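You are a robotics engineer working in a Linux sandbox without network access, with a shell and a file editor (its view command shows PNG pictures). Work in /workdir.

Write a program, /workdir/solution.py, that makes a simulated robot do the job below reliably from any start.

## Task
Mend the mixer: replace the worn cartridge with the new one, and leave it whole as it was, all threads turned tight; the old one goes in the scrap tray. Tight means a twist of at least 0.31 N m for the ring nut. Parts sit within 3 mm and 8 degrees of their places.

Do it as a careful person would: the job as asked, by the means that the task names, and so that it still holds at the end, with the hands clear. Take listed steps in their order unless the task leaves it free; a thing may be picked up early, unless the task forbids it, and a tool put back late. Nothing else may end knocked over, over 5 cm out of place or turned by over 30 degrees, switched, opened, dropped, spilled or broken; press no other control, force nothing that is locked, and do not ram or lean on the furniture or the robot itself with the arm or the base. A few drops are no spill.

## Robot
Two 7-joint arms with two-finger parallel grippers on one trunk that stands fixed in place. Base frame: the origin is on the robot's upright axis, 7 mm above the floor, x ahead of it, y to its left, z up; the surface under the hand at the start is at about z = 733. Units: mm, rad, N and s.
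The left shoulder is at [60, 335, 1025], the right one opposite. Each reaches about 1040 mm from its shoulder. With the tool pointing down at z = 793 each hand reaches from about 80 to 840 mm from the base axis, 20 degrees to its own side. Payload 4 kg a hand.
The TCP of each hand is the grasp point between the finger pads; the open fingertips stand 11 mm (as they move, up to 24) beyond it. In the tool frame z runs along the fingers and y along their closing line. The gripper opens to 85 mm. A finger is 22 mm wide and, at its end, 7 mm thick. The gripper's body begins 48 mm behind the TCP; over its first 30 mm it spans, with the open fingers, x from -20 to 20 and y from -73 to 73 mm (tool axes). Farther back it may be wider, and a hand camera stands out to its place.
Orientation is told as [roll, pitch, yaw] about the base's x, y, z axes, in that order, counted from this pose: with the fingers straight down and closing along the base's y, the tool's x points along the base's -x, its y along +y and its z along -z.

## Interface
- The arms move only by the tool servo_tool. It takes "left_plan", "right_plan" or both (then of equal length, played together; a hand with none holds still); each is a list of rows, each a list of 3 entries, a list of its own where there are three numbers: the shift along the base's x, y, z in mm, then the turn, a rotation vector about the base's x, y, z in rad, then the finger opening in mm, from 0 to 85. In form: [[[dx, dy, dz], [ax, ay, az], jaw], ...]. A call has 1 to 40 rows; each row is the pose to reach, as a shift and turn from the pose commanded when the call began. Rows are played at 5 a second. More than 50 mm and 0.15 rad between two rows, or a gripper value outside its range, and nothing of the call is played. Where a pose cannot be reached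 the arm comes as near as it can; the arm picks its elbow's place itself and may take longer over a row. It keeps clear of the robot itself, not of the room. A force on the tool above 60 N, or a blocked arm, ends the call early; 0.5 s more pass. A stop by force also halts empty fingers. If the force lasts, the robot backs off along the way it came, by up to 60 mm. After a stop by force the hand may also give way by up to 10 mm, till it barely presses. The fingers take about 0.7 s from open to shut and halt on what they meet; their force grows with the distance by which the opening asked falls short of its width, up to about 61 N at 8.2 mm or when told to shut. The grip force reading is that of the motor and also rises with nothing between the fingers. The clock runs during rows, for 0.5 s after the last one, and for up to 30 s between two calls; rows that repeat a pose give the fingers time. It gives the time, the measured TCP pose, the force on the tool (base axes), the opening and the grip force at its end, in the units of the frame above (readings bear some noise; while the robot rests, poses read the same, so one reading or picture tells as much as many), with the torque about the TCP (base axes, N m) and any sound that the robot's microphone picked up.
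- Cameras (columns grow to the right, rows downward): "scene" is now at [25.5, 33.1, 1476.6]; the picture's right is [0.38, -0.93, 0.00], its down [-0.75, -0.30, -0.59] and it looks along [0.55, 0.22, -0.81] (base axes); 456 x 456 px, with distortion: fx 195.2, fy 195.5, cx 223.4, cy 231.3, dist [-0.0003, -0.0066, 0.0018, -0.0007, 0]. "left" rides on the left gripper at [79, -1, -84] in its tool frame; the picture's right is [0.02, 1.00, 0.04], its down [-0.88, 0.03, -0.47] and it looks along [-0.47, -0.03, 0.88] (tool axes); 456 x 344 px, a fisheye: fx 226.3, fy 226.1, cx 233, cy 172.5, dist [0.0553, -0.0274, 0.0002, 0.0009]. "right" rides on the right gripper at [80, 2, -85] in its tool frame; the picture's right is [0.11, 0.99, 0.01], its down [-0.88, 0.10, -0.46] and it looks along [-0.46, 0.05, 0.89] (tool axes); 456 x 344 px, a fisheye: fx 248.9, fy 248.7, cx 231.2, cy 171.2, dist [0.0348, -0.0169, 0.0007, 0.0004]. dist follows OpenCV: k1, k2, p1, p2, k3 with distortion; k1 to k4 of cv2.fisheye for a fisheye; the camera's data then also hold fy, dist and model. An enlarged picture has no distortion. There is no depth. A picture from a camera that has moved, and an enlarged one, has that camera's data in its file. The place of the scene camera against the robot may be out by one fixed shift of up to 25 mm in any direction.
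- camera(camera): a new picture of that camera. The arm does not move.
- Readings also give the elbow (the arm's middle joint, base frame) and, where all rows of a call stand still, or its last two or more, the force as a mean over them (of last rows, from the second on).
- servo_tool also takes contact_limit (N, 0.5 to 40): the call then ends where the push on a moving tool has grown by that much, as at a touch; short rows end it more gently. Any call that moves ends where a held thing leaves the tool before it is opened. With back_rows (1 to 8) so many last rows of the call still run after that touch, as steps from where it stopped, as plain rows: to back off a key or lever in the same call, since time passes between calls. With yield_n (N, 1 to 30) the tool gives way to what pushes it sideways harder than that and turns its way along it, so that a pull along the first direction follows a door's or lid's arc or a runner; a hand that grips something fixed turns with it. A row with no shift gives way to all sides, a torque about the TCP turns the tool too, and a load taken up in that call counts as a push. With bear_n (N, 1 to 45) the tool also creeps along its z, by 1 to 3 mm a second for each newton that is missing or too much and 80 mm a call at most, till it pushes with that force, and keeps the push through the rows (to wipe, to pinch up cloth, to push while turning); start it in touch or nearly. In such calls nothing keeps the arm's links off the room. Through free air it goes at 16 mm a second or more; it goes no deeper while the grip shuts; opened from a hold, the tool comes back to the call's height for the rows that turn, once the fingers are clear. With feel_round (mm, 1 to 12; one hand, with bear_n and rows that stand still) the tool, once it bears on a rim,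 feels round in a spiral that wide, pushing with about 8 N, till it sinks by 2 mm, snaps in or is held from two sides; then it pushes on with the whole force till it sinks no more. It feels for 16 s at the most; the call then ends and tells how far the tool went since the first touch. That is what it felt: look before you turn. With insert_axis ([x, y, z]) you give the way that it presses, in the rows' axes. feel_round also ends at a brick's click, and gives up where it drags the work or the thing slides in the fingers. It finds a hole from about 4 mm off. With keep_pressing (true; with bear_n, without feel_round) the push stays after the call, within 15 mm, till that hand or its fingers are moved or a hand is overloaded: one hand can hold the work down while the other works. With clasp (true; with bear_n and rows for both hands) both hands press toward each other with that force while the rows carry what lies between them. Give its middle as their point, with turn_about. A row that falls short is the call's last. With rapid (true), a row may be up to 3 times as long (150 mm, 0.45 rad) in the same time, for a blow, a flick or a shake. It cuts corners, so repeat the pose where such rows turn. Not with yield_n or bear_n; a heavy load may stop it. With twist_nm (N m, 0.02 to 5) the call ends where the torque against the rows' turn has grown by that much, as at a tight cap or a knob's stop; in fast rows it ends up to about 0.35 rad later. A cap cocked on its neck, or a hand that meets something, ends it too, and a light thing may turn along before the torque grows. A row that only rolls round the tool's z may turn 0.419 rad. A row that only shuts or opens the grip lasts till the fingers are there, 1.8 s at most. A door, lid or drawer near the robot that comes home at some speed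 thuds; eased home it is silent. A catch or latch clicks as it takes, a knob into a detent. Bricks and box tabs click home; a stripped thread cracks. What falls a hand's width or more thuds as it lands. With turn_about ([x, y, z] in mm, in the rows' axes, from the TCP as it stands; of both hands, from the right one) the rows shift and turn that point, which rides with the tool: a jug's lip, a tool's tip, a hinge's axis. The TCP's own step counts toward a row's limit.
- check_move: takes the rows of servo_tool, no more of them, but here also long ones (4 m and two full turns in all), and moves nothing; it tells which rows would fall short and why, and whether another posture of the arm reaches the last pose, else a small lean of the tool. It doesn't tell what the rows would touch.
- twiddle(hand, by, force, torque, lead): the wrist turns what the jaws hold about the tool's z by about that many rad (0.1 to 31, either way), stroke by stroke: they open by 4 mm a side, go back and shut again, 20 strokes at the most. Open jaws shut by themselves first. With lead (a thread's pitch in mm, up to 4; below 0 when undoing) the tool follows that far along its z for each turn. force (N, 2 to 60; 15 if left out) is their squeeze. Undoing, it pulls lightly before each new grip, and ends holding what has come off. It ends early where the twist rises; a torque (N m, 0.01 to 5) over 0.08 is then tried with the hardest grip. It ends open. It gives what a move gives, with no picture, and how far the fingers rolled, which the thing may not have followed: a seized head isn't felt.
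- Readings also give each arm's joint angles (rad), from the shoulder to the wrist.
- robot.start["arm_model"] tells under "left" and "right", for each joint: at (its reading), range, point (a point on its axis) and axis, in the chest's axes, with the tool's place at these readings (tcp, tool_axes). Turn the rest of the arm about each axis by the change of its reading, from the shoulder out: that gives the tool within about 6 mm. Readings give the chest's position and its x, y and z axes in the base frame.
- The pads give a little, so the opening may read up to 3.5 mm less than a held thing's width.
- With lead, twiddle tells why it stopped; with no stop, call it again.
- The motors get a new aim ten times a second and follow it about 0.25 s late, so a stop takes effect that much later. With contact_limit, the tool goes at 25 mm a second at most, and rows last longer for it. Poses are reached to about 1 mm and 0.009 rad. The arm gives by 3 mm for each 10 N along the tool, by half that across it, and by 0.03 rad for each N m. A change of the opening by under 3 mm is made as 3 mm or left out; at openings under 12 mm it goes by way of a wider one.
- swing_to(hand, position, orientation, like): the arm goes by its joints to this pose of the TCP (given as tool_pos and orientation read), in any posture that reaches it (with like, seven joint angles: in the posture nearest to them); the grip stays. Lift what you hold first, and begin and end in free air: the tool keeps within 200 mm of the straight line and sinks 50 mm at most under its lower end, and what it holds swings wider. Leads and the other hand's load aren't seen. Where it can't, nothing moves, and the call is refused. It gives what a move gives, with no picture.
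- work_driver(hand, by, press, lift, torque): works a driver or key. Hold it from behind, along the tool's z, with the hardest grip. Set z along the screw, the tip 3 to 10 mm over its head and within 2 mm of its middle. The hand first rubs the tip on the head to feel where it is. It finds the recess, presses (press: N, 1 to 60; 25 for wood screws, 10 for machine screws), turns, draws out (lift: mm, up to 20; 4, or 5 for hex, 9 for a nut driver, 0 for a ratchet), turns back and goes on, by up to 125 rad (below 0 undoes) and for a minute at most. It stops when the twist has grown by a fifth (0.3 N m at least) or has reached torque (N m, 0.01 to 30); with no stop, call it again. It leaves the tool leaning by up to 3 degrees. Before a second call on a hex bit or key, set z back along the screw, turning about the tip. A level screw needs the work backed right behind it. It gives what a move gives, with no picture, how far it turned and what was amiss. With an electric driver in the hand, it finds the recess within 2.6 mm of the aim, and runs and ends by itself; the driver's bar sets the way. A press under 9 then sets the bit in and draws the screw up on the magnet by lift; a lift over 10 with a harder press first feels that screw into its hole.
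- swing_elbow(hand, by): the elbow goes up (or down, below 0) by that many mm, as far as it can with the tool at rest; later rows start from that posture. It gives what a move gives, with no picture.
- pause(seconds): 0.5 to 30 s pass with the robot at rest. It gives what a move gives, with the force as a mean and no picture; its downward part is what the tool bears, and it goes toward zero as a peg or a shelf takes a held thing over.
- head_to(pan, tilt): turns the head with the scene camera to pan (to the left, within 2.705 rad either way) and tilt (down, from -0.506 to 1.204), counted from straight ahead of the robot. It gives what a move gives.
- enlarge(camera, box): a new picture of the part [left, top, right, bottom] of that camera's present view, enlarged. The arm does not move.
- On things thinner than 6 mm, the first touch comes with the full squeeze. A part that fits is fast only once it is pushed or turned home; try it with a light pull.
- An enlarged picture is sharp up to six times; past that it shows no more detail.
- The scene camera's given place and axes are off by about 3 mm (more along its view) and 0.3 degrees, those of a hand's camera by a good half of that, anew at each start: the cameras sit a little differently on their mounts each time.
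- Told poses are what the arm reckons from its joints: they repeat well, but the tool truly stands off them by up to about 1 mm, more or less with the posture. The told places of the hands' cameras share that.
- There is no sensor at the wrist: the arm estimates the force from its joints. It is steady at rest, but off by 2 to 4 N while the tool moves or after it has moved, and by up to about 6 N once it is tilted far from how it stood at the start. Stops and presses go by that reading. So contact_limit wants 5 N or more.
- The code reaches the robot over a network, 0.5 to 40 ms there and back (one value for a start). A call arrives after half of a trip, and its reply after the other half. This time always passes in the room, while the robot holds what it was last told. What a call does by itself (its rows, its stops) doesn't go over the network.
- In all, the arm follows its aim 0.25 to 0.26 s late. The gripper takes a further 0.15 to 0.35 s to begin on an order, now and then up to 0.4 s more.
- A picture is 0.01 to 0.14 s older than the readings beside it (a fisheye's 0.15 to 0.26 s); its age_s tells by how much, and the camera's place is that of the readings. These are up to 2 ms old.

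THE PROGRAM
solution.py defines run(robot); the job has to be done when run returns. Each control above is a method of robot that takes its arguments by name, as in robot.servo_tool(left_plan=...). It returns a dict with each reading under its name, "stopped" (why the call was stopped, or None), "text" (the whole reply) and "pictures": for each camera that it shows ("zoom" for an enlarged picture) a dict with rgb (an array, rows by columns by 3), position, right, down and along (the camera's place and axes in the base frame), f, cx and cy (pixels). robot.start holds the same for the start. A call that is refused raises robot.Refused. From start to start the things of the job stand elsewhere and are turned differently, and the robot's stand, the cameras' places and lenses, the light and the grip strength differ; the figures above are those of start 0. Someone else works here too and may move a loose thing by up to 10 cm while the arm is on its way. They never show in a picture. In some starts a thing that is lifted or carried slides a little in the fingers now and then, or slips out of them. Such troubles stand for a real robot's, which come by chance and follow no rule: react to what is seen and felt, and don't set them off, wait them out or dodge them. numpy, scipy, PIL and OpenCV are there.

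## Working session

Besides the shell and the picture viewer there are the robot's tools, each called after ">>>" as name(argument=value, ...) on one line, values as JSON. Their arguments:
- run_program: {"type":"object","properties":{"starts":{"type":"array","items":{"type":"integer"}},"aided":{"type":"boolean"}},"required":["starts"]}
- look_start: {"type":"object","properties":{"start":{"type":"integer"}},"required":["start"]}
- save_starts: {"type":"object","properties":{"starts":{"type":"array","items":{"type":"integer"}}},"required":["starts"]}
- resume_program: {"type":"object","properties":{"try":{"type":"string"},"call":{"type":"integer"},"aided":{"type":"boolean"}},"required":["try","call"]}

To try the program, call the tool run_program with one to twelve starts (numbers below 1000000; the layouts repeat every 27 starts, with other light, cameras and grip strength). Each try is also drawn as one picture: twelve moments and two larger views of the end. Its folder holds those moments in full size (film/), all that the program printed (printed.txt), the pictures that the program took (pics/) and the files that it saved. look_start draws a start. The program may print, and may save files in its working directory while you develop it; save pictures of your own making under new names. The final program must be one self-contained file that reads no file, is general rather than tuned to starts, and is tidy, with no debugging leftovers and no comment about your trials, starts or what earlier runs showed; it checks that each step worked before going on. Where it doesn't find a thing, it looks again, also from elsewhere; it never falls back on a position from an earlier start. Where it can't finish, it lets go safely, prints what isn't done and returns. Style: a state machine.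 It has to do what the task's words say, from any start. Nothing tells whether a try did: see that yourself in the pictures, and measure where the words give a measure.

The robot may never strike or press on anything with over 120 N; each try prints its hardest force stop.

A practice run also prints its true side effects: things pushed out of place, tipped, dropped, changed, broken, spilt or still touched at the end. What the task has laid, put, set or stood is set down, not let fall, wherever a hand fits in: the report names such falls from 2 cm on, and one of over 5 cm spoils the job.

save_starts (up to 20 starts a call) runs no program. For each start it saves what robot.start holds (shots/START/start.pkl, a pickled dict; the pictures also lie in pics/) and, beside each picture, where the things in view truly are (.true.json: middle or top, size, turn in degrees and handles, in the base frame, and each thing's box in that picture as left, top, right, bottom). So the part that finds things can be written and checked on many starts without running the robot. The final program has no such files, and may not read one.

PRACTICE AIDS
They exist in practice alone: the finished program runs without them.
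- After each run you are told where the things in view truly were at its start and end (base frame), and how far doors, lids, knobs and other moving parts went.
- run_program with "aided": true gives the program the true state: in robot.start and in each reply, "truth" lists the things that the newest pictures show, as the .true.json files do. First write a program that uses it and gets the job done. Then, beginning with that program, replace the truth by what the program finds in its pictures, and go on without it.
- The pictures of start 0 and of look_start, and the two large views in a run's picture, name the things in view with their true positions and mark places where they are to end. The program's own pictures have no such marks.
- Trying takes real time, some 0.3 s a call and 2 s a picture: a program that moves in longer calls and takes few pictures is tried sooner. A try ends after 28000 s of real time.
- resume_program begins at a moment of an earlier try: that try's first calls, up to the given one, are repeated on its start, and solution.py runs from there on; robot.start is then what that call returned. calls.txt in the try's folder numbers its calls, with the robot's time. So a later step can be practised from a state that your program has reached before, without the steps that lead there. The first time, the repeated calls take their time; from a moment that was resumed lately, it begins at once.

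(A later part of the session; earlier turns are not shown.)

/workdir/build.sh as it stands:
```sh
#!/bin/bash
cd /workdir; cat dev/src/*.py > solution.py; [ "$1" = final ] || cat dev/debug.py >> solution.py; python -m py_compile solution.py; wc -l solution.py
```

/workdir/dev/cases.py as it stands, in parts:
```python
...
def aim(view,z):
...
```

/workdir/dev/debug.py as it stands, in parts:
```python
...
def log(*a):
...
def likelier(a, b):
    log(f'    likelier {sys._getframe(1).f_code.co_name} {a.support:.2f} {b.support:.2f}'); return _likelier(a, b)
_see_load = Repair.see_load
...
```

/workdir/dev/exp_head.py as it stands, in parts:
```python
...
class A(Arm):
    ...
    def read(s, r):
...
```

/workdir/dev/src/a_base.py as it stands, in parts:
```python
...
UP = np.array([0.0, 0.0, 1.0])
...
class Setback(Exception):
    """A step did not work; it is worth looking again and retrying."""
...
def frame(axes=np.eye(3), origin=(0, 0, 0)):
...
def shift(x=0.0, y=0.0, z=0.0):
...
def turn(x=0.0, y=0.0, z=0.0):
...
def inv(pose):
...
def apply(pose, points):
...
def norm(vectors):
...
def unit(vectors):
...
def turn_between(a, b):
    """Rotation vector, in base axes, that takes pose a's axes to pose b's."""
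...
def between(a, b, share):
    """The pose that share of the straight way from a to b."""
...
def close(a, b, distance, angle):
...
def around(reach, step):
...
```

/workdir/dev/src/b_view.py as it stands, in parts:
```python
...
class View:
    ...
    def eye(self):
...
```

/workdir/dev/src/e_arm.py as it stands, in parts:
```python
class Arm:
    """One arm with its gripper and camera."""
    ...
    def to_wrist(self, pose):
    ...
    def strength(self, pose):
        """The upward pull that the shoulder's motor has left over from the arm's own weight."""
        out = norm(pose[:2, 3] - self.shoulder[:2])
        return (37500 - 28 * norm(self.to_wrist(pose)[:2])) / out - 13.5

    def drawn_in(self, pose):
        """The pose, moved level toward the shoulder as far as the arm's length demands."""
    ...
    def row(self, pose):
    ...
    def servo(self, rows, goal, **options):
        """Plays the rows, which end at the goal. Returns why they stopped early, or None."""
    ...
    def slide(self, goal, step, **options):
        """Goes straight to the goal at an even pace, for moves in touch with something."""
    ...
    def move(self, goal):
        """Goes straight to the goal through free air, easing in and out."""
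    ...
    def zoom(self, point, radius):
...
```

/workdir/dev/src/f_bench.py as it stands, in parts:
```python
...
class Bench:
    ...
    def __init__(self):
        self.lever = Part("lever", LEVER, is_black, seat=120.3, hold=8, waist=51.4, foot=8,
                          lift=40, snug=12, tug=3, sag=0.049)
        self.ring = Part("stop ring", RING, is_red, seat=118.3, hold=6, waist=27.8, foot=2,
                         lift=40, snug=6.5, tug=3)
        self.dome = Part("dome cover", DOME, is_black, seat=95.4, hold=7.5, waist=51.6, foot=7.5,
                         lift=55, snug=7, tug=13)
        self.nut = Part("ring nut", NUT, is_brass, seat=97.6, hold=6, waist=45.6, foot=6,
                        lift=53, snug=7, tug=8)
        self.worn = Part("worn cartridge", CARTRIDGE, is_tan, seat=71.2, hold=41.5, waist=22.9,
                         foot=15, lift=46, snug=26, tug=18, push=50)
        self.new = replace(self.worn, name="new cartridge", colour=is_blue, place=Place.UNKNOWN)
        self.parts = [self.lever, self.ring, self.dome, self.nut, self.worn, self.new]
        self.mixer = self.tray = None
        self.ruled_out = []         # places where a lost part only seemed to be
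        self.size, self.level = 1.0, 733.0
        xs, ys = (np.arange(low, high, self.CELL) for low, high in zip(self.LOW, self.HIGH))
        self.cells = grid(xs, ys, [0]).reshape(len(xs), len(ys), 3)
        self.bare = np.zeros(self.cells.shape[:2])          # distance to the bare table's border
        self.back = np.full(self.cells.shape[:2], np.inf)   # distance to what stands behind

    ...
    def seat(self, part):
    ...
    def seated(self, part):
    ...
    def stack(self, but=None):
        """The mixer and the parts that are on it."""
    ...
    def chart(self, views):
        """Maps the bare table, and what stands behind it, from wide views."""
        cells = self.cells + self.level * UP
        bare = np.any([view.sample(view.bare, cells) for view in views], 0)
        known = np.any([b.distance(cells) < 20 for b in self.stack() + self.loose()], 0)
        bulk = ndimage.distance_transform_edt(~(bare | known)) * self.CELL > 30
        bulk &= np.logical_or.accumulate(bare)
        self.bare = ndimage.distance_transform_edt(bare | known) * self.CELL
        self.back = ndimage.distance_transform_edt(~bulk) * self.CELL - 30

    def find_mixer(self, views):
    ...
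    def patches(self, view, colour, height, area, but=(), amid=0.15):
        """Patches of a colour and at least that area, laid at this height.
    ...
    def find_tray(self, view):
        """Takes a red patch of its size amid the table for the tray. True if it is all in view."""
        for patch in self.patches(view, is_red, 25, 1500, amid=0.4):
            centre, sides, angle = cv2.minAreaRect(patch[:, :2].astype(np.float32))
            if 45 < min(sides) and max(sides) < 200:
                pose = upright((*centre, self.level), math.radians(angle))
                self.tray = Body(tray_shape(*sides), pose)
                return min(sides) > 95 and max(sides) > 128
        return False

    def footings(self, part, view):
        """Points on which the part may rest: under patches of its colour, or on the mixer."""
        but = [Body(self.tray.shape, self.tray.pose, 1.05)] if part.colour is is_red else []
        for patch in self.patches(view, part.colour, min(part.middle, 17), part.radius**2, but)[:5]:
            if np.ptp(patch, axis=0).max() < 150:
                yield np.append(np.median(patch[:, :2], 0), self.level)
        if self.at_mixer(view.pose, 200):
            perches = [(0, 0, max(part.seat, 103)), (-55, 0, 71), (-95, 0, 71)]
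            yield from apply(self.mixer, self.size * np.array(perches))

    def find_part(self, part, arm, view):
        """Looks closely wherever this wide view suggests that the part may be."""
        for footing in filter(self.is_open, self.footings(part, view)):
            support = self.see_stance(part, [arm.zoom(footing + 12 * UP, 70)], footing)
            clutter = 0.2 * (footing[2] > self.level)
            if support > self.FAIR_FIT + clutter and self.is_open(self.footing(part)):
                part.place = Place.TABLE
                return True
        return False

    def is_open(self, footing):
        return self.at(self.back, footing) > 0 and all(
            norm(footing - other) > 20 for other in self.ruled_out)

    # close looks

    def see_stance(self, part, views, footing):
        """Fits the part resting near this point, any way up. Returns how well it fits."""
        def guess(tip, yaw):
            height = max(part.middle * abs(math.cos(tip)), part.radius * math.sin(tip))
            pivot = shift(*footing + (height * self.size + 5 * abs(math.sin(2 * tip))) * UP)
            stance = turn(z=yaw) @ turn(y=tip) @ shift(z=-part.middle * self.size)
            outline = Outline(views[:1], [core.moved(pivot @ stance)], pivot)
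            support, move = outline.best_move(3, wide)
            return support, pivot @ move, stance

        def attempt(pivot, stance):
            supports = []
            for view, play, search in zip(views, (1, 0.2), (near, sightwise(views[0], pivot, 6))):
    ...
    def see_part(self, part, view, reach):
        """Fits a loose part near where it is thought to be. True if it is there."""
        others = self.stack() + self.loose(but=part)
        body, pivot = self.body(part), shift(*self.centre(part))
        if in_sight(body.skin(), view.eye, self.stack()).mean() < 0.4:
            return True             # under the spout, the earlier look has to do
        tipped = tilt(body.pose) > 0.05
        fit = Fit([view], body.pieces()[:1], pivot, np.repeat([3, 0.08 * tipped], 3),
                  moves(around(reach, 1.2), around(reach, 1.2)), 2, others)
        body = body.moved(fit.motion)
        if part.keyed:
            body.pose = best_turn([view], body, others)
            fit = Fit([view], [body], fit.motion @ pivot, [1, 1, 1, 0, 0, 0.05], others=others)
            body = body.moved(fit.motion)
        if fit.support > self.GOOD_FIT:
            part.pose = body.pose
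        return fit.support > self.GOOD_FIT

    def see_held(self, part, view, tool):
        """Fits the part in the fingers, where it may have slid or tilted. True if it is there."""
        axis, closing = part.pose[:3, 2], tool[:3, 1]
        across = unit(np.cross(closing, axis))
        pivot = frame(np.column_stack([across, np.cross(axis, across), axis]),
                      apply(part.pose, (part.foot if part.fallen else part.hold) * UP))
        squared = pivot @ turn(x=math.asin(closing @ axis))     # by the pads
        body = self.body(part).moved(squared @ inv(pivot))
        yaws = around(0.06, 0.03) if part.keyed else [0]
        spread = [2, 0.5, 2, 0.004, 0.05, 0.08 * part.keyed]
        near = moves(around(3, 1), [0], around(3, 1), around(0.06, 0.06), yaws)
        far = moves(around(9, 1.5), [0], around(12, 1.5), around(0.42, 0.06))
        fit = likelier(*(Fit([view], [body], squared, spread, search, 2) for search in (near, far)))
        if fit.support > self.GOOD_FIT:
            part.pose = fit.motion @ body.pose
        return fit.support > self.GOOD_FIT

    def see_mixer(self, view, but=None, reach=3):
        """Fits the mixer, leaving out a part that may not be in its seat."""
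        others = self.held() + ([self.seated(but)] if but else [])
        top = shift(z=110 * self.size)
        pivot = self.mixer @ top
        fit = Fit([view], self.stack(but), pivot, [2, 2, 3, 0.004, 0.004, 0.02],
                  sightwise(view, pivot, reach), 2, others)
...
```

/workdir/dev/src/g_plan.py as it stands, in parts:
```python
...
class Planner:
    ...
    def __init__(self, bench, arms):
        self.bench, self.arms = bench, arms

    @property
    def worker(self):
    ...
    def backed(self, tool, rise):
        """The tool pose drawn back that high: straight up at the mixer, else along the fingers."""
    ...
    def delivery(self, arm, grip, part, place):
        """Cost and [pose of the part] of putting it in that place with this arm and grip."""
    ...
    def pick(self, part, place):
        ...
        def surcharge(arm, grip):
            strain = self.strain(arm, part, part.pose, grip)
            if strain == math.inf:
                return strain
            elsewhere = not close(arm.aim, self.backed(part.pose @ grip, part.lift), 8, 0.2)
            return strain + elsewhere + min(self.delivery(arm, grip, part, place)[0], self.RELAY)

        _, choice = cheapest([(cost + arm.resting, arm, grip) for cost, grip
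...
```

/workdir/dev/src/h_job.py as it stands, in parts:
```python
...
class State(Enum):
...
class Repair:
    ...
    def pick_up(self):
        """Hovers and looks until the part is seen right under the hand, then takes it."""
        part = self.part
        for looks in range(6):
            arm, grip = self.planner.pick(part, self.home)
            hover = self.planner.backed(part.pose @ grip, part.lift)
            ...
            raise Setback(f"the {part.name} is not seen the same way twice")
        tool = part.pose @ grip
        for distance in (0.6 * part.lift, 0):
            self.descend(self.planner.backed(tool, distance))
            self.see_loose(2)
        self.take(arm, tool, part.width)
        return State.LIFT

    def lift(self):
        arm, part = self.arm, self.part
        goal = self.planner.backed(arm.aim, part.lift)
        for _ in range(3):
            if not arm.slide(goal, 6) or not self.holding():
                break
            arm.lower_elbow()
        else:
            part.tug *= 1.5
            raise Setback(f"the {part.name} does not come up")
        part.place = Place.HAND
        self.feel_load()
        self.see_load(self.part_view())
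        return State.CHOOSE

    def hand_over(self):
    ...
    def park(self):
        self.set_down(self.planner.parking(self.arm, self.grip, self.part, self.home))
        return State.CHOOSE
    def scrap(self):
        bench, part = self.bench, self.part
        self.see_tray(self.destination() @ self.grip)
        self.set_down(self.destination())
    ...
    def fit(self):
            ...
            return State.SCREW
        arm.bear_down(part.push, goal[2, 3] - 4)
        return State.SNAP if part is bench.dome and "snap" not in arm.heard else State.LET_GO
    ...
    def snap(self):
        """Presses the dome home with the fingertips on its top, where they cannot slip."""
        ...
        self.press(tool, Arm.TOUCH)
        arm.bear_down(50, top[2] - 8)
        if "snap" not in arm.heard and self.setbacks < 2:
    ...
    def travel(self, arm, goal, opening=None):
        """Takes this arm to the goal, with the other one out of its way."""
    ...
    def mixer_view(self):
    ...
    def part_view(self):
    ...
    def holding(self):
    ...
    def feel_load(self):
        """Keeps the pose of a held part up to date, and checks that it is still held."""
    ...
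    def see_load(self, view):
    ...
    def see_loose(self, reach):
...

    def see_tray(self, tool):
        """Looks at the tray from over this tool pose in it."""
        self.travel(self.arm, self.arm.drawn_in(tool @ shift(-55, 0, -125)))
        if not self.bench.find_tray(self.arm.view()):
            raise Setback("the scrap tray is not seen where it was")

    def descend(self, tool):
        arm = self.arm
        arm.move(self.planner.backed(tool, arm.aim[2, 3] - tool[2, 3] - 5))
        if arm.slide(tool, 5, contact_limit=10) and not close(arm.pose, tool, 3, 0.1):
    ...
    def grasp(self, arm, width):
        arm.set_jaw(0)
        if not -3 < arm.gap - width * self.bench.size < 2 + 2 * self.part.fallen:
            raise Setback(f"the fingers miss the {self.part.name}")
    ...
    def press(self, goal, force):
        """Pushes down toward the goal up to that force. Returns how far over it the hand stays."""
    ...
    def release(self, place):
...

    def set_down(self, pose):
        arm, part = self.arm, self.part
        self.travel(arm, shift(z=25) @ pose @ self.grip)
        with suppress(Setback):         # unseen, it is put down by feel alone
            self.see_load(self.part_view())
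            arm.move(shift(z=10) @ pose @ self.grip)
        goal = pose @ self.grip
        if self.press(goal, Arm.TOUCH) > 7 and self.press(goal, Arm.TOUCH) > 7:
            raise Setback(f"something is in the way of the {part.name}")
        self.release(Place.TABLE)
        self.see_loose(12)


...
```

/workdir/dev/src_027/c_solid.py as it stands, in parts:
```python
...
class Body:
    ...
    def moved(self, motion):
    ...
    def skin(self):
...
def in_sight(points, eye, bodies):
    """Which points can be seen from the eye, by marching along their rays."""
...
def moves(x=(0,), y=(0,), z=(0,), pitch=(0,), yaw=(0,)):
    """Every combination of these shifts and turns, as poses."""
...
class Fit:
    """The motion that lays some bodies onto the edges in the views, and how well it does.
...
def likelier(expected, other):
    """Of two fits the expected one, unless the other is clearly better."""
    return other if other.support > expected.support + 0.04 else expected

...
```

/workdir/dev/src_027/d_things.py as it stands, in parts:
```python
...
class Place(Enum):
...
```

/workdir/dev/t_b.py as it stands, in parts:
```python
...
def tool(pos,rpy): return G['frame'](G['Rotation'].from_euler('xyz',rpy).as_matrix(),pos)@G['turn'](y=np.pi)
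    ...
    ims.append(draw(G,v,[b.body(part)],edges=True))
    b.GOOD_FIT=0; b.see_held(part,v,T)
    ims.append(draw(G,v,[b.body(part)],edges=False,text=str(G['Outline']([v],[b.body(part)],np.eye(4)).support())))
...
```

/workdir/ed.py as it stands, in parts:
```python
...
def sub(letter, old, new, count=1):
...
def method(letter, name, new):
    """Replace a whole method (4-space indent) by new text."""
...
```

```bash
cd /workdir && cp -r dev/src dev/src_028 && python - <<'E'
from ed import *
# a. stepwise pull
method('e','lower_elbow','''
    def nudge(self, rise, attitude):
        """One step up or down under load, giving way sideways and keeping to this attitude."""
        x, y, _ = self.force
        axes = (turn(*0.7 * turn_between(self.pose, attitude)) @ self.aim)[:3, :3]
        goal = frame(axes, self.aim[:3, 3] + (0.2 * x, 0.2 * y, rise))
        return self.servo([self.row(between(self.aim, goal, s)) for s in (0.5, 1, 1)], goal)

    def pull_up(self, attitude, height):
        """Pulls step by step up to that height, or until the arm no longer follows."""
        while self.aim[2, 3] - 22 < self.pose[2, 3] < height:
            if self.nudge(3, attitude):
                break
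        self.slide(frame(attitude[:3, :3], self.pose[:3, 3]), 8)
''')
method('e','bear_down','''
    def bear_down(self, attitude, force, floor):
        """Pushes down step by step up to that force, that height or a snap."""
        for _ in range(30):
            lack = force - self.force[2]
            home = lack < 0 or self.pose[2, 3] < floor or "snap" in self.heard
            if home or self.nudge(-min(5, 1 + 0.6 * lack), attitude):
                break
        self.slide(frame(attitude[:3, :3], self.pose[:3, 3]), 8)
''')
sub('e','''        return (37500 - 28 * norm(self.to_wrist(pose)[:2])) / out - 13.5''','''        return 80 * (780 - norm(self.to_wrist(pose)[:2])) / out''')
sub('h','arm.bear_down(part.push, goal[2, 3] - 4)','arm.bear_down(goal, part.push, goal[2, 3] - 4)')
sub('h','arm.bear_down(50, top[2] - 8)','arm.bear_down(tool, 50, top[2] - 8)')
sub('d','snug=7, tug=13','snug=7, tug=12'); sub('d','snug=7, tug=8','snug=7, tug=5'); sub('d','tug=18','tug=24')
method('h','lift','''
    def lift(self):
        arm, part, start = self.arm, self.part, self.arm.aim
        goal = self.planner.backed(start, part.lift)
        if arm.slide(goal, 5, contact_limit=Arm.TOUCH):
            arm.pull_up(start, start[2, 3] + part.snug * (part.place is Place.MIXER))
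            arm.slide(goal, 5, contact_limit=2 * Arm.TOUCH)
        if self.holding() and not close(arm.pose, goal, 6, 0.1):
            part.tug += 4
            raise Setback(f"the {part.name} does not come up")
        part.place = Place.HAND
        self.feel_load()
        self.see_load(self.part_view())
        return State.CHOOSE
''')
# f
sub('f','* self.CELL > 30\n','* self.CELL > 40\n'); sub('f','* self.CELL - 30\n','* self.CELL - 40\n')
E
grep -n "see_load\|see_mounted\|find_tray" dev/src/*.py dev/debug.py dev/drop.py; cat dev/drop.py
```

```text
dev/src/f_bench.py:144:    def find_tray(self, view):
dev/src/f_bench.py:264:    def see_mounted(self, part, view):
dev/src/f_bench.py:281:        if not self.see_mounted(part, view):
dev/src/h_job.py:113:            tray_seen = tray_seen or bench.find_tray(view)
dev/src/h_job.py:149:        if not bench.see_mounted(part, self.mixer_view()):
dev/src/h_job.py:203:        self.see_load(self.part_view())
dev/src/h_job.py:253:            self.see_load(view)
dev/src/h_job.py:328:            if bench.see_mounted(part, self.mixer_view()):
dev/src/h_job.py:457:    def see_load(self, view):
dev/src/h_job.py:469:        if not self.bench.find_tray(self.arm.view()):
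dev/src/h_job.py:536:            self.see_load(self.part_view())
dev/debug.py:68:_see_load = Repair.see_load
dev/debug.py:70:    _see_load(s, view); d = inv(s.first_grip) @ s.grip; log('    slid', d[:3, 3].round(1), np.degrees(turn_between(np.eye(4), d)).round())
dev/debug.py:71:Repair.see_load = _sl

# ==== dev only: let parts fall on purpose, to practise the recovery ====
import random
DROPPED = {}
def _drop_wrap(name):
    f = getattr(Repair, name)
    def g(s):
        rng = DROPPED.setdefault('rng', random.Random(int(s.bench.level * 1e4) + SEED))
        part, arm = s.part, s.arm
        if part.name not in DROPPED and part.name.split()[-1] in WHICH:
            DROPPED[part.name] = 1
            if name == 'park': goal = shift(z=25) @ s.planner.parking(arm, s.grip, part, s.home) @ s.grip
            else: goal = shift(z=part.lift) @ s.destination() @ s.grip
            c = s.planner.route(arm, goal)
            a, b = c[0], c[1]
            arm.move(a)
            if name == 'fit':
                for x in c[1:-2]: arm.move(x)
                a, b = c[-2], c[-3]
            d = rng.uniform(*DIST)
            p = between(a, b, min(d / max(apart(a, b)[0], 1), 1))
            arm.move(p); log('DROP', part.name, round(d))
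            arm.set_jaw(85); arm.set_jaw(85); log('DROPPED', part.name); arm.move(shift(z=30) @ arm.aim); arm.jaw = 0; arm.gap = 0
            s.feel_load()
        return f(s)
    setattr(Repair, name, g)
for _n in ('park', 'scrap', 'fit'): _drop_wrap(_n)
_give_up, _init = Repair.give_up, Repair.__init__
def _g(s):
    _give_up(s); log('PRINT Setback in LOST: LOST'); s.part.place = Place.UNKNOWN
    if s.errands[0][0] is not s.bench.new and s.bench.at_mixer(shift(*SEEN[s.part.name.replace('lever', 'mixer lever')][0]), 30): return State.WITHDRAW
    return s.errand_done()
def _n(s, r): _init(s, r); del s.errands[6:]; s.SETBACKS = 8
Repair.give_up, Repair.__init__ = _g, _nTraceback (most recent call last):
  File "<stdin>", line 31, in <module>
  File "/workdir/ed.py", line 4, in sub
    assert s.count(old)>=1 and (count==0 or s.count(old)==count), (letter, s.count(old), old[:60])
           ^^^^^^^^^^^^^^^^^^^^^^^^^^^^^^^^^^^^^^^^^^^^^^^^^^^^^
AssertionError: ('d', 0, 'snug=7, tug=13')
```

```bash
cd /workdir && python - <<'E'
from ed import *
sub('f','snug=7, tug=13','snug=7, tug=12'); sub('f','snug=7, tug=8','snug=7, tug=5'); sub('f','tug=18','tug=24')
method('e','pull_up','''
    def pull_up(self, start, rise):
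        """Pulls step by step while the arm follows. True if it got that high over the start."""
        height = start[2, 3] + rise
        while self.aim[2, 3] - 22 < self.pose[2, 3] < height:
            if self.nudge(3, start):
                break
        risen = self.pose[2, 3] >= height
        self.slide(frame(start[:3, :3], self.pose[:3, 3]), 8)
        return risen
''')
method('h','lift','''
    def lift(self):
        arm, part, start = self.arm, self.part, self.arm.aim
        goal = self.planner.backed(start, part.lift)
        tight = part.place is Place.MIXER and arm.slide(goal, 5, contact_limit=Arm.TOUCH)
        if tight and not arm.pull_up(start, part.snug):
            part.tug += 4
            raise Setback(f"the {part.name} does not come up")
        arm.slide(goal, 6)
        part.place = Place.HAND
        self.feel_load()
        self.see_load(self.part_view())
        return State.CHOOSE
''')
# f
sub('f','* self.CELL > 30\n','* self.CELL > 40\n'); sub('f','* self.CELL - 30\n','* self.CELL - 40\n')
# b: see_load returns a bool
method('h','see_load','''
    def see_load(self, view):
        """Looks how the part sits in the fingers. True if it is seen there."""
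        seen = self.bench.see_held(self.part, view, self.arm.pose)
        if seen:
            self.grip = inv(self.part.pose) @ self.arm.pose
        return seen
''')
sub('h','''            self.see_load(view)
            bench.see_mixer(view)''','''            if not self.see_load(view):
                raise Setback(f"the {part.name} is not seen in the fingers")
            bench.see_mixer(view)''')
method('h','set_down','''
    def set_down(self, pose):
        arm, part = self.arm, self.part
        self.travel(arm, shift(z=25) @ pose @ self.grip)
        seen = self.see_load(self.part_view())
        goal, play = pose @ self.grip, 7 if seen else 20        # unseen, it may have slid far
        arm.move(shift(z=play + 4) @ goal)
        if self.press(goal, Arm.TOUCH) > play and self.press(goal, Arm.TOUCH) > play:
            raise Setback(f"something is in the way of the {part.name}")
        self.release(Place.TABLE)
        self.see_loose(12)
''')
method('f','see_held','''
    def see_held(self, part, view, tool):
        """Fits the part in the fingers, where it may have slid or tilted. True if it is there."""
        def attempt(roll, search):
            pose = pivot @ turn(x=roll)
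            body = self.body(part).moved(pose @ inv(pivot))
            fit = Fit([view], [body], pose, [2, 0.5, 2, 0.01, 0.05, 0.08 * part.keyed], search, 2)
            return fit.support, fit.motion @ body.pose

        axis, closing = part.pose[:3, 2], tool[:3, 1]
        across, skew = unit(np.cross(closing, axis)), math.asin(closing @ axis)
        pivot = frame(np.column_stack([across, np.cross(axis, across), axis]),
                      apply(part.pose, (part.foot if part.fallen else part.hold) * UP))
        near = moves(around(3, 1), around(1, 1), around(3, 1), around(0.06, 0.06),
                     around(0.05 * part.keyed, 0.05))
        far = moves(around(9, 1.5), [0], around(12, 1.5), around(0.42, 0.06))
        rolls = np.linspace(skew, 0, 1 + int(abs(skew) / 0.06))     # the pads may square it
        support, pose = likelier(*(max((attempt(roll, search) for roll in rolls), key=first)
                                   for search in (near, far)))
        if support > self.GOOD_FIT:
            part.pose = pose
        return support > self.GOOD_FIT
''')
method('f','see_mounted','''
    def see_mounted(self, part, view, least=GOOD_FIT):
        """Fits the part on the mixer, at any height over its seat. True if it is there."""
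        def attempt(heights):
            search = moves(around(1, 1), around(1, 1), heights, yaw=around(0.15 * part.keyed, 0.03))
            fit = Fit([view], [body], body.pose @ shift(z=part.hold),
                      [0.5, 0.5, 0.7, 0.02, 0.02, 0.05 * part.keyed], search,
                      others=self.stack(but=part))
            return fit.support, fit.motion @ body.pose

        self.see_mixer(view, but=part)
        body = self.seated(part)
        support, pose = likelier(attempt(around(1, 1)), attempt(np.arange(2, part.lift - 8)))
        if support > least:
            part.pose = pose
        return support > least
''')
sub('c','''    """Of two fits the expected one, unless the other is clearly better."""
    return other if other.support > expected.support + 0.04 else expected''','''    """Of two (support, pose) pairs the expected one, unless the other is clearly better."""
    return other if other[0] > expected[0] + 0.04 else expected''')
sub('h','''        if not bench.see_mounted(part, self.mixer_view()):
            raise Setback(f"the {part.name} is not seen on''','''        if not bench.see_mounted(part, self.mixer_view(), bench.FAIR_FIT):
            raise Setback(f"the {part.name} is not seen on''')
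# c
sub('f','def find_tray(self, view):','def find_tray(self, view, amid):'); sub('f','1500, amid=0.4)','1500, amid=amid)')
sub('h','bench.find_tray(view)\n','bench.find_tray(view, amid=0.4)\n')
method('h','see_tray','''
    def see_tray(self, tool):
        """Looks at the tray from over this tool pose in it, and if need be from higher up."""
        for height in (125, 230):
            self.travel(self.arm, self.arm.drawn_in(tool @ shift(-55, 0, -height)))
            if self.bench.find_tray(self.arm.view(), amid=0.15):
                return
        raise Setback("the scrap tray is not seen where it was")
''')
# e
sub('h','2 + 2 * self.part.fallen','2 + 7 * self.part.fallen')
# d
sub('f','''        for patch in self.patches(view, part.colour, min(part.middle, 17), part.radius**2, but)[:5]:''','''        height, area = min(part.middle, 17), part.radius**2 / 2
        for patch in self.patches(view, part.colour, height, area, but)[:5]:''')
method('f','find_part','''
    def find_part(self, part, arm, wide):
        """Looks closely wherever this wide view suggests that the part may be."""
        for footing in filter(self.is_open, self.footings(part, wide)):
            view = arm.zoom(footing + 12 * UP, 70)
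            support = self.see_stance(part, [view], footing)
            clutter = 0.2 * (footing[2] > self.level) + max(0.7 - self.exposure(part, view), 0)
            if support > self.FAIR_FIT + clutter and self.is_open(self.footing(part)):
                part.place = Place.TABLE
                return True
        return False
''')
sub('f','''        if in_sight(body.skin(), view.eye, self.stack()).mean() < 0.4:''','''        if self.exposure(part, view) < 0.4:''')
sub('f','''    # close looks

''','''    # close looks

    def exposure(self, part, view):
        """The share of a loose part that the mixer does not hide."""
        return in_sight(self.body(part).skin(), view.eye, self.stack()).mean()

''')
# vary the grip after a failed one
sub('g','''        self.bench, self.arms = bench, arms
''','''        self.bench, self.arms = bench, arms
        self.tried = []             # tool poses of earlier picks, so that a retry differs
''')
sub('g','''            elsewhere = not close(arm.aim, self.backed(part.pose @ grip, part.lift), 8, 0.2)
            return strain + elsewhere + min(self.delivery(arm, grip, part, place)[0], self.RELAY)
''','''            tool = part.pose @ grip
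            elsewhere = not close(arm.aim, self.backed(tool, part.lift), 8, 0.2)
            repeats = sum(close(tool, earlier, 8, 0.1) for earlier in self.tried)
            onward, _ = self.delivery(arm, grip, part, place)
            return strain + elsewhere + 1.5 * repeats + min(onward, self.RELAY)
''')
sub('h','''        tool = part.pose @ grip
        for distance''','''        tool = part.pose @ grip
        self.planner.tried.append(tool)
        for distance''')
s=open('dev/debug.py').read()
s=s.replace("{a.support:.2f} {b.support:.2f}","{a[0]:.2f} {b[0]:.2f}")
s=s.replace("    _see_load(s, view); d = inv(s.first_grip) @ s.grip; log('    slid', d[:3, 3].round(1), np.degrees(turn_between(np.eye(4), d)).round())","    r = _see_load(s, view); d = inv(s.first_grip) @ s.grip; log('    slid' if r else '    UNSEEN', d[:3, 3].round(1), np.degrees(turn_between(np.eye(4), d)).round()); return r")
open('dev/debug.py','w').write(s)
E
python dev/t_b.py; ./build.sh; python -c "import solution"
```

```text
True [693.34 194.53 801.93] -88.68810932629326
True [695.63  67.09 813.8 ] -95.0010625762857
2068 solution.py
```

View /workdir/tmp/a.png

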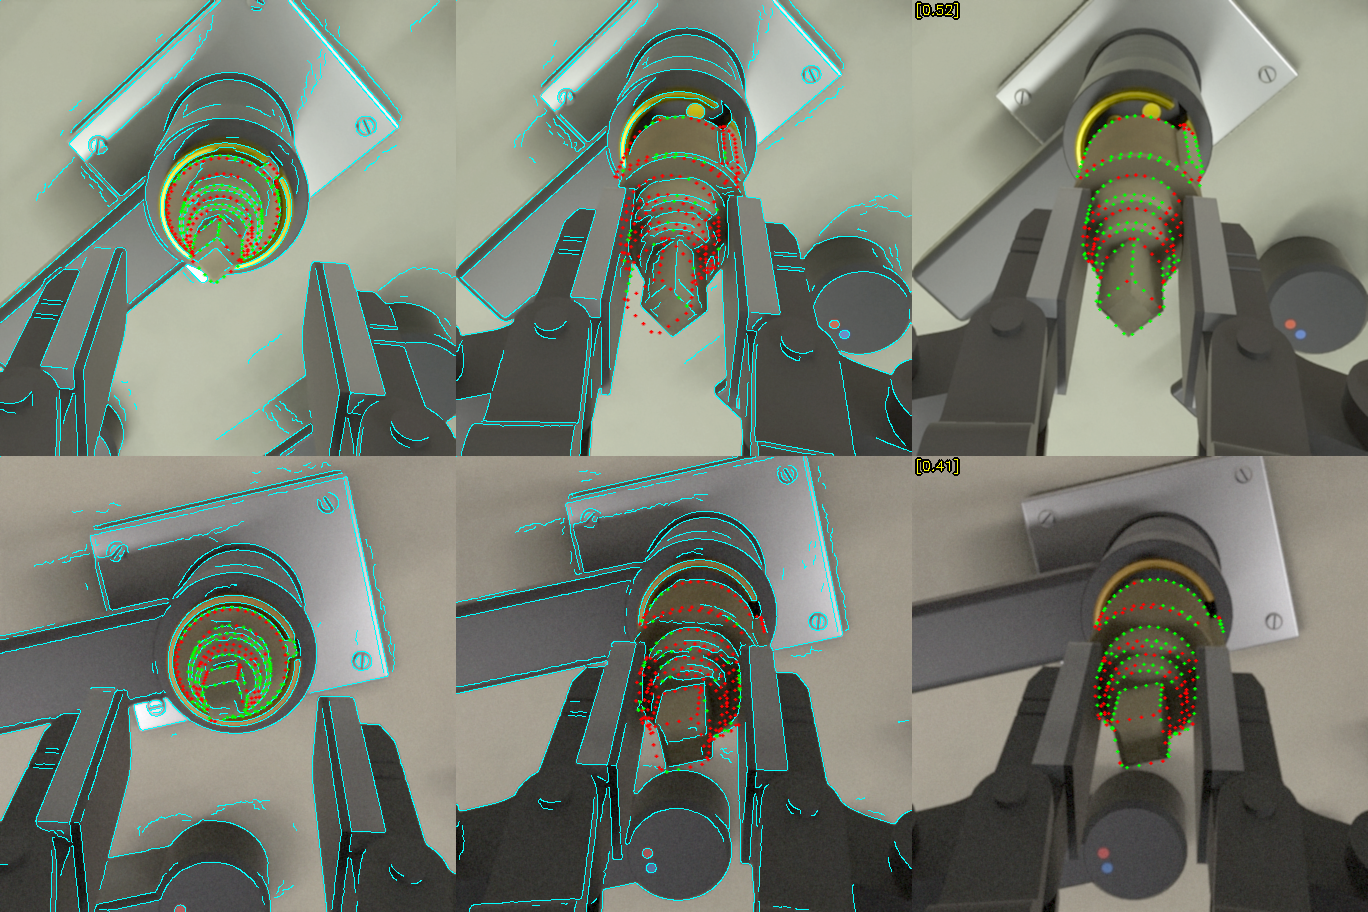

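>>> run_program(starts=[5,30,60,82,83,89,90,92,108,109,110,116], aided=true)

```text
start 5: the program ran to its end; ended at 589 s after 374 calls; force stops 0; side effects: none; picture: runs/031_start5/film.png
truly, at the start (base frame, mm): new cartridge middle [501.0, 117.0, 770.0], turned -125.0 degrees; mixer lever middle [638.0, 78.0, 867.0], turned -95.0 degrees; dome cover middle [635.0, 48.0, 839.0], turned -95.0 degrees; scrap tray top [511.0, -147.0, 739.0], turned 48.0 degrees; scrap tray middle [511.0, -147.0, 749.0], turned 48.0 degrees
truly, at the end (base frame, mm): new cartridge middle [635.0, 46.0, 840.0], turned -95.0 degrees; stop ring middle [636.0, 47.0, 855.0], turned -95.0 degrees; mixer lever middle [638.0, 78.0, 867.0], turned -95.0 degrees; ring nut middle [635.0, 48.0, 837.0], turned -161.0 degrees; dome cover middle [635.0, 48.0, 839.0], turned -95.0 degrees; worn cartridge middle [514.0, -148.0, 774.0], turned -35.0 degrees; scrap tray top [511.0, -147.0, 739.0], turned 48.0 degrees
mended

start 30: the program ran to its end; ended at 619 s after 388 calls; force stops 0; side effects: none; picture: runs/031_start30/film.png
truly, at the start (base frame, mm): new cartridge middle [571.0, -33.0, 778.0], turned 13.0 degrees; mixer lever middle [701.0, 96.0, 874.0], turned -96.0 degrees; dome cover middle [698.0, 66.0, 847.0], turned -96.0 degrees; scrap tray top [581.0, -167.0, 747.0], turned -170.0 degrees; scrap tray middle [581.0, -167.0, 756.0], turned -170.0 degrees
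truly, at the end (base frame, mm): new cartridge middle [698.0, 65.0, 848.0], turned -96.0 degrees; stop ring middle [698.0, 66.0, 863.0], turned -96.0 degrees; mixer lever middle [701.0, 96.0, 875.0], turned -96.0 degrees; dome cover middle [698.0, 66.0, 847.0], turned -96.0 degrees; worn cartridge middle [581.0, -167.0, 782.0], turned -81.0 degrees; scrap tray top [581.0, -167.0, 747.0], turned -170.0 degrees
mended

start 60: the program ran to its end; ended at 609 s after 376 calls; force stops 0; side effects: none; picture: runs/031_start60/film.png
truly, at the start (base frame, mm): new cartridge middle [728.0, -106.0, 770.0], turned -142.0 degrees; mixer lever middle [628.0, -72.0, 870.0], turned -84.0 degrees; dome cover middle [632.0, -103.0, 842.0], turned -84.0 degrees; scrap tray top [692.0, -292.0, 738.0], turned -44.0 degrees
truly, at the end (base frame, mm): new cartridge middle [632.0, -105.0, 843.0], turned -84.0 degrees; mixer lever middle [629.0, -72.0, 870.0], turned -84.0 degrees; dome cover middle [632.0, -103.0, 842.0], turned -84.0 degrees; worn cartridge middle [694.0, -293.0, 774.0], turned -54.0 degrees; scrap tray top [692.0, -292.0, 738.0], turned -44.0 degrees
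mended

start 82: the program ran to its end; ended at 796 s after 435 calls; force stops 0; side effects: none; picture: runs/031_start82/film.png
truly, at the start (base frame, mm): new cartridge middle [731.0, 19.0, 783.0], turned -36.0 degrees; mixer lever middle [691.0, 154.0, 880.0], turned -87.0 degrees; dome cover middle [692.0, 124.0, 852.0], turned -87.0 degrees; scrap tray top [699.0, -256.0, 752.0], turned -137.0 degrees
truly, at the end (base frame, mm): new cartridge middle [731.0, 19.0, 783.0], turned -36.0 degrees; stop ring middle [581.0, 20.0, 752.0], turned -87.0 degrees; mixer lever middle [559.0, 151.0, 763.0], turned -87.0 degrees; ring nut middle [502.0, 60.0, 754.0], turned -42.0 degrees; dome cover middle [640.0, 300.0, 758.0], turned -87.0 degrees; worn cartridge middle [692.0, 122.0, 857.0], turned -87.0 degrees; scrap tray top [699.0, -256.0, 752.0], turned -137.0 degrees
Not done: putting the worn cartridge in the scrap

start 83: the program ran to its end; ended at 629 s after 388 calls; force stops 0; side effects: none; picture: runs/031_start83/film.png
truly, at the start (base frame, mm): new cartridge middle [595.0, 191.0, 784.0], turned -109.0 degrees; mixer lever middle [695.0, 291.0, 884.0], turned -91.0 degrees; dome cover middle [694.0, 260.0, 856.0], turned -91.0 degrees; scrap tray top [695.0, -48.0, 752.0], turned -85.0 degrees; scrap tray middle [695.0, -48.0, 762.0], turned -85.0 degrees
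truly, at the end (base frame, mm): new cartridge middle [693.0, 258.0, 857.0], turned -92.0 degrees; stop ring middle [693.0, 260.0, 872.0], turned -91.0 degrees; mixer lever middle [694.0, 291.0, 884.0], turned -92.0 degrees; ring nut middle [694.0, 260.0, 854.0], turned -155.0 degrees; dome cover middle [694.0, 260.0, 856.0], turned -91.0 degrees; worn cartridge middle [695.0, -50.0, 788.0], turned -151.0 degrees; scrap tray top [695.0, -48.0, 752.0], turned -85.0 degrees
mended

start 89: the program ran to its end; ended at 1253 s after 658 calls; force stops 0; side effects: none; picture: runs/031_start89/film.png
truly, at the start (base frame, mm): new cartridge middle [511.0, 18.0, 772.0], turned -30.0 degrees; mixer lever middle [726.0, 202.0, 869.0], turned -97.0 degrees; dome cover middle [723.0, 171.0, 841.0], turned -97.0 degrees; scrap tray top [766.0, -161.0, 740.0], turned -125.0 degrees
truly, at the end (base frame, mm): mixer lever middle [732.0, 199.0, 853.0], turned -103.0 degrees; dome cover middle [723.0, 171.0, 841.0], turned -97.0 degrees; worn cartridge middle [766.0, -161.0, 776.0], turned -81.0 degrees; scrap tray top [766.0, -161.0, 740.0], turned -125.0 degrees
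Not done: putting the lever on the mixer (now on t

start 90: the program ran to its end; ended at 609 s after 372 calls; force stops 0; side effects: none; picture: runs/031_start90/film.png
truly, at the start (base frame, mm): new cartridge middle [475.0, 128.0, 776.0], turned -49.0 degrees; mixer lever middle [627.0, 143.0, 874.0], turned -92.0 degrees; dome cover middle [626.0, 112.0, 846.0], turned -92.0 degrees; scrap tray top [529.0, -93.0, 744.0], turned -111.0 degrees; scrap tray middle [529.0, -93.0, 754.0], turned -111.0 degrees
truly, at the end (base frame, mm): new cartridge middle [626.0, 111.0, 848.0], turned -92.0 degrees; stop ring middle [627.0, 112.0, 863.0], turned -92.0 degrees; mixer lever middle [628.0, 143.0, 874.0], turned -92.0 degrees; ring nut middle [626.0, 112.0, 844.0], turned -137.0 degrees; dome cover middle [626.0, 112.0, 846.0], turned -92.0 degrees; worn cartridge middle [530.0, -95.0, 780.0], turned -93.0 degrees; scrap tray top [529.0, -93.0, 744.0], turned -111.0 degrees
mended

start 92: the program ran to its end; ended at 597 s after 369 calls; force stops 0; side effects: none; picture: runs/031_start92/film.png
truly, at the start (base frame, mm): new cartridge middle [624.0, 5.0, 776.0], turned 127.0 degrees; mixer lever middle [636.0, 112.0, 874.0], turned -94.0 degrees; dome cover middle [633.0, 82.0, 846.0], turned -94.0 degrees; scrap tray top [481.0, -77.0, 745.0], turned 80.0 degrees; scrap tray middle [481.0, -77.0, 755.0], turned 80.0 degrees
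truly, at the end (base frame, mm): new cartridge middle [633.0, 81.0, 848.0], turned -95.0 degrees; mixer lever middle [636.0, 113.0, 874.0], turned -95.0 degrees; ring nut middle [633.0, 82.0, 844.0], turned -108.0 degrees; dome cover middle [633.0, 82.0, 846.0], turned -95.0 degrees; worn cartridge middle [482.0, -80.0, 780.0], turned -109.0 degrees; scrap tray top [481.0, -77.0, 745.0], turned 80.0 degrees
mended

start 108: the program ran to its end; ended at 1401 s after 667 calls; force stops 0; side effects: none; picture: runs/031_start108/film.png
truly, at the start (base frame, mm): new cartridge middle [726.0, 388.0, 769.0], turned -31.0 degrees; mixer lever middle [646.0, 460.0, 868.0], turned -84.0 degrees; dome cover middle [649.0, 429.0, 840.0], turned -84.0 degrees; scrap tray top [511.0, 220.0, 737.0], turned -85.0 degrees; scrap tray middle [511.0, 220.0, 746.0], turned -85.0 degrees
truly, at the end (base frame, mm): new cartridge middle [649.0, 427.0, 841.0], turned -89.0 degrees; stop ring middle [649.0, 428.0, 857.0], turned -89.0 degrees; mixer lever middle [648.0, 457.0, 852.0], turned -84.0 degrees; dome cover middle [649.0, 429.0, 840.0], turned -84.0 degrees; worn cartridge middle [512.0, 218.0, 773.0], turned -85.0 degrees; scrap tray top [511.0, 220.0, 737.0], turned -85.0 degrees
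Not done: putting the lever on the mixer (now on t

start 109: the program ran to its end; ended at 684 s after 425 calls; force stops 0; side effects: none; picture: runs/031_start109/film.png
truly, at the start (base frame, mm): new cartridge middle [731.0, 19.0, 783.0], turned -36.0 degrees; mixer lever middle [691.0, 154.0, 880.0], turned -87.0 degrees; dome cover middle [692.0, 124.0, 852.0], turned -87.0 degrees; scrap tray top [699.0, -256.0, 752.0], turned -137.0 degrees; scrap tray middle [699.0, -256.0, 762.0], turned -137.0 degrees
truly, at the end (base frame, mm): new cartridge middle [693.0, 123.0, 853.0], turned -87.0 degrees; mixer lever middle [691.0, 154.0, 880.0], turned -87.0 degrees; dome cover middle [692.0, 124.0, 852.0], turned -87.0 degrees; worn cartridge middle [699.0, -257.0, 787.0], turned -102.0 degrees; scrap tray top [700.0, -256.0, 752.0], turned -137.0 degrees
mended

start 110: the program ran to its end; ended at 755 s after 453 calls; force stops 0; side effects: none; picture: runs/031_start110/film.png
truly, at the start (base frame, mm): new cartridge middle [595.0, 191.0, 784.0], turned -109.0 degrees; mixer lever middle [694.0, 291.0, 884.0], turned -91.0 degrees; dome cover middle [694.0, 260.0, 856.0], turned -91.0 degrees; scrap tray top [695.0, -48.0, 752.0], turned -85.0 degrees
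truly, at the end (base frame, mm): new cartridge middle [694.0, 258.0, 857.0], turned -92.0 degrees; stop ring middle [694.0, 259.0, 872.0], turned -92.0 degrees; mixer lever middle [695.0, 291.0, 884.0], turned -92.0 degrees; ring nut middle [694.0, 260.0, 853.0], turned 132.0 degrees; dome cover middle [694.0, 260.0, 856.0], turned -178.0 degrees; worn cartridge middle [695.0, -50.0, 788.0], turned -136.0 degrees; scrap tray top [695.0, -48.0, 752.0], turned -85.0 degrees
mended

start 116: the program ran to its end; ended at 1040 s after 554 calls; force stops 0; side effects: mixer lever on the floor; picture: runs/031_start116/film.png
truly, at the start (base frame, mm): new cartridge middle [511.0, 18.0, 772.0], turned -30.0 degrees; mixer lever middle [726.0, 202.0, 868.0], turned -97.0 degrees; dome cover middle [723.0, 171.0, 841.0], turned -97.0 degrees; scrap tray top [766.0, -161.0, 740.0], turned -125.0 degrees
truly, at the end (base frame, mm): new cartridge middle [723.0, 170.0, 842.0], turned -97.0 degrees; stop ring middle [723.0, 172.0, 857.0], turned -96.0 degrees; mixer lever middle [984.0, -707.0, 12.0], turned 69.0 degrees; ring nut middle [723.0, 171.0, 839.0], turned -106.0 degrees; dome cover middle [723.0, 171.0, 841.0], turned -96.0 degrees; worn cartridge middle [769.0, -161.0, 776.0], turned -96.0 degrees; scrap tray top [766.0, -161.0, 740.0], turned -125.0 degrees
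Not done: putting the lever on the mixer (now not
```

```bash
cd /workdir; python story.py 031 | cut -c1-900; python pulls.py 031 | cut -c1-200
```

```text
031_start108 [FIT: stopped in row 6 (left hand): held thing left tool; c@196] insp@211(779,420,749, 90) HAND@232 Tz0.67 [LET_GO: ~ is not seen in its seat@445] insp@461(648,460,872, 12) [INSPECT: ~ is not seen from close by@461] insp@485(648,460,872, 12) " insp@506(649,460,873, 13) [PICK_UP: ~ is not seen where it should be@515] insp@539(648,459,852, 63) [INSPECT: ~ is not seen from close by@539] insp@558(648,459,852, 63) " insp@580(648,459,852, 63) " insp@605(648,457,852, 61) " insp@623(648,457,852, 61) " insp@641(648,457,852, 61) " insp@656(648,457,852, 61) "
031_start109 Tz0.66
031_start110 [PARK: ~ is not seen where it should be@43] insp@61(562,324,763, 0) Tz0.79 insp@349(640,439,758, 0)
031_start116 [LIFT: ~ does not come up@38] " Tz0.65 insp@439(612,207,752, 0) [FIT: stopped in row 5 (left hand): held thing left tool; c@462] insp@474(610,152,752, 0) [PICK_UP: ~ is not seen where it should be@483] insp@495(536,94,752, 180) HAND@517 [HAND_OVER: hand fell short of its goal@517] [PARK: there is no free place for ~@535] " " " " " " [WITHDRAW: hand fell short of its goal@551]
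031_start30 Tz0.66
031_start5 Tz0.64
031_start60 Tz0.69
031_start82 [LIFT: ~ does not come up@151] " " " insp@236(692,123,854, 0) [INSPECT: ~ is not seen from close by@236] [LIFT: ~ does not come up@257] " " [FIND: ~ is not found@320] [LIFT: ~ does not come up@396] "
031_start83 [PICK_UP: ~ is not seen where it should be@219] insp@235(570,447,754, 0) Tz0.81
031_start89 [LIFT: ~ does not come up@80] Tz0.64 [LET_GO: ~ is not seen in its seat@434] " insp@475(732,199,853, 63) [INSPECT: ~ is not seen from close by@475] insp@494(732,199,853, 63) " insp@512(732,199,853, 63) " insp@537(732,199,853, 63) " insp@554(732,199,853, 63) " insp@575(732,199,853, 63) " insp@592(732,199,853, 63) " insp@626(732,199,853, 63) " insp@647(732,199,853, 63) "
031_start90 [PICK_UP: ~ is not seen where it should be@210] insp@226(704,359,747, 0) Tz0.77
031_start92 Tz0.66
031_108  @153 r597 lean-0.00: 0S 0 3 6(-8N) 9 12(-8N) 16(-8N) 20 24 27 26 46
031_109  @156 r659 lean0.30: 0S 0 0(-13N) 0(-17N) 2(-19N) 5(-20N) 7(-20N) 10(-21N) 14(-19N) 32 32 47 @193 r544 lean-0.01: 46
031_110  @196 r634 lean0.15: 46 46
031_116  @204 r676 lean0.30: 46 46 @231 r605 lean-0.15: 46
031_30  @153 r682 lean0.45: 0S 0 3 6(-9N) 9(-9N) 12(-8N) 15(-9N) 20 25 27 28 46
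031_5  @152 r638 lean0.15: 0S 0 0(-14N) 0(-19N) 2(-23N) 5(-23N) 8(-24N) 19(-16N) 31 36 46
031_60  @163 r613 lean-0.15: 0S 0 1(-11N) 5(-12N) 8(-11N) 11(-11N) 20(-8N) 28 33 46
031_82  @151 r659 lean0.30: 0S 0 0(-13N) 0(-19N) 0(-23N) 0(-24N) 0(-24N) 0(-25N) 0(-25N) 0 @173 r656 lean0.45: 0S 0 0(-13N) 0(-20N) 0(-24N) 0(-28N) 0(-30N) 0(-29N) 0(-30N) 0
031_83  @151 r635 lean0.15: 0S 0 0(-11N) 0(-16N) 3(-18N) 6(-19N) 9(-20N) 12(-19N) 15(-18N) 27 25 46
031_89  @179 r674 lean0.45: 0S 0 0(-11N) 0(-17N) 3(-19N) 5(-19N) 8(-20N) 23 31 36 46
031_90  @147 r607 lean-0.00: 0S 0(-9N) 0(-16N) 1(-21N) 3(-22N) 6(-22N) 31 40 46
031_92  @156 r623 lean0.15: 0S 0 0 0(-12N) 0(-16N) 2(-20N) 5(-20N) 8(-20N) 12(-21N) 15(-22N) 33 33 45
```

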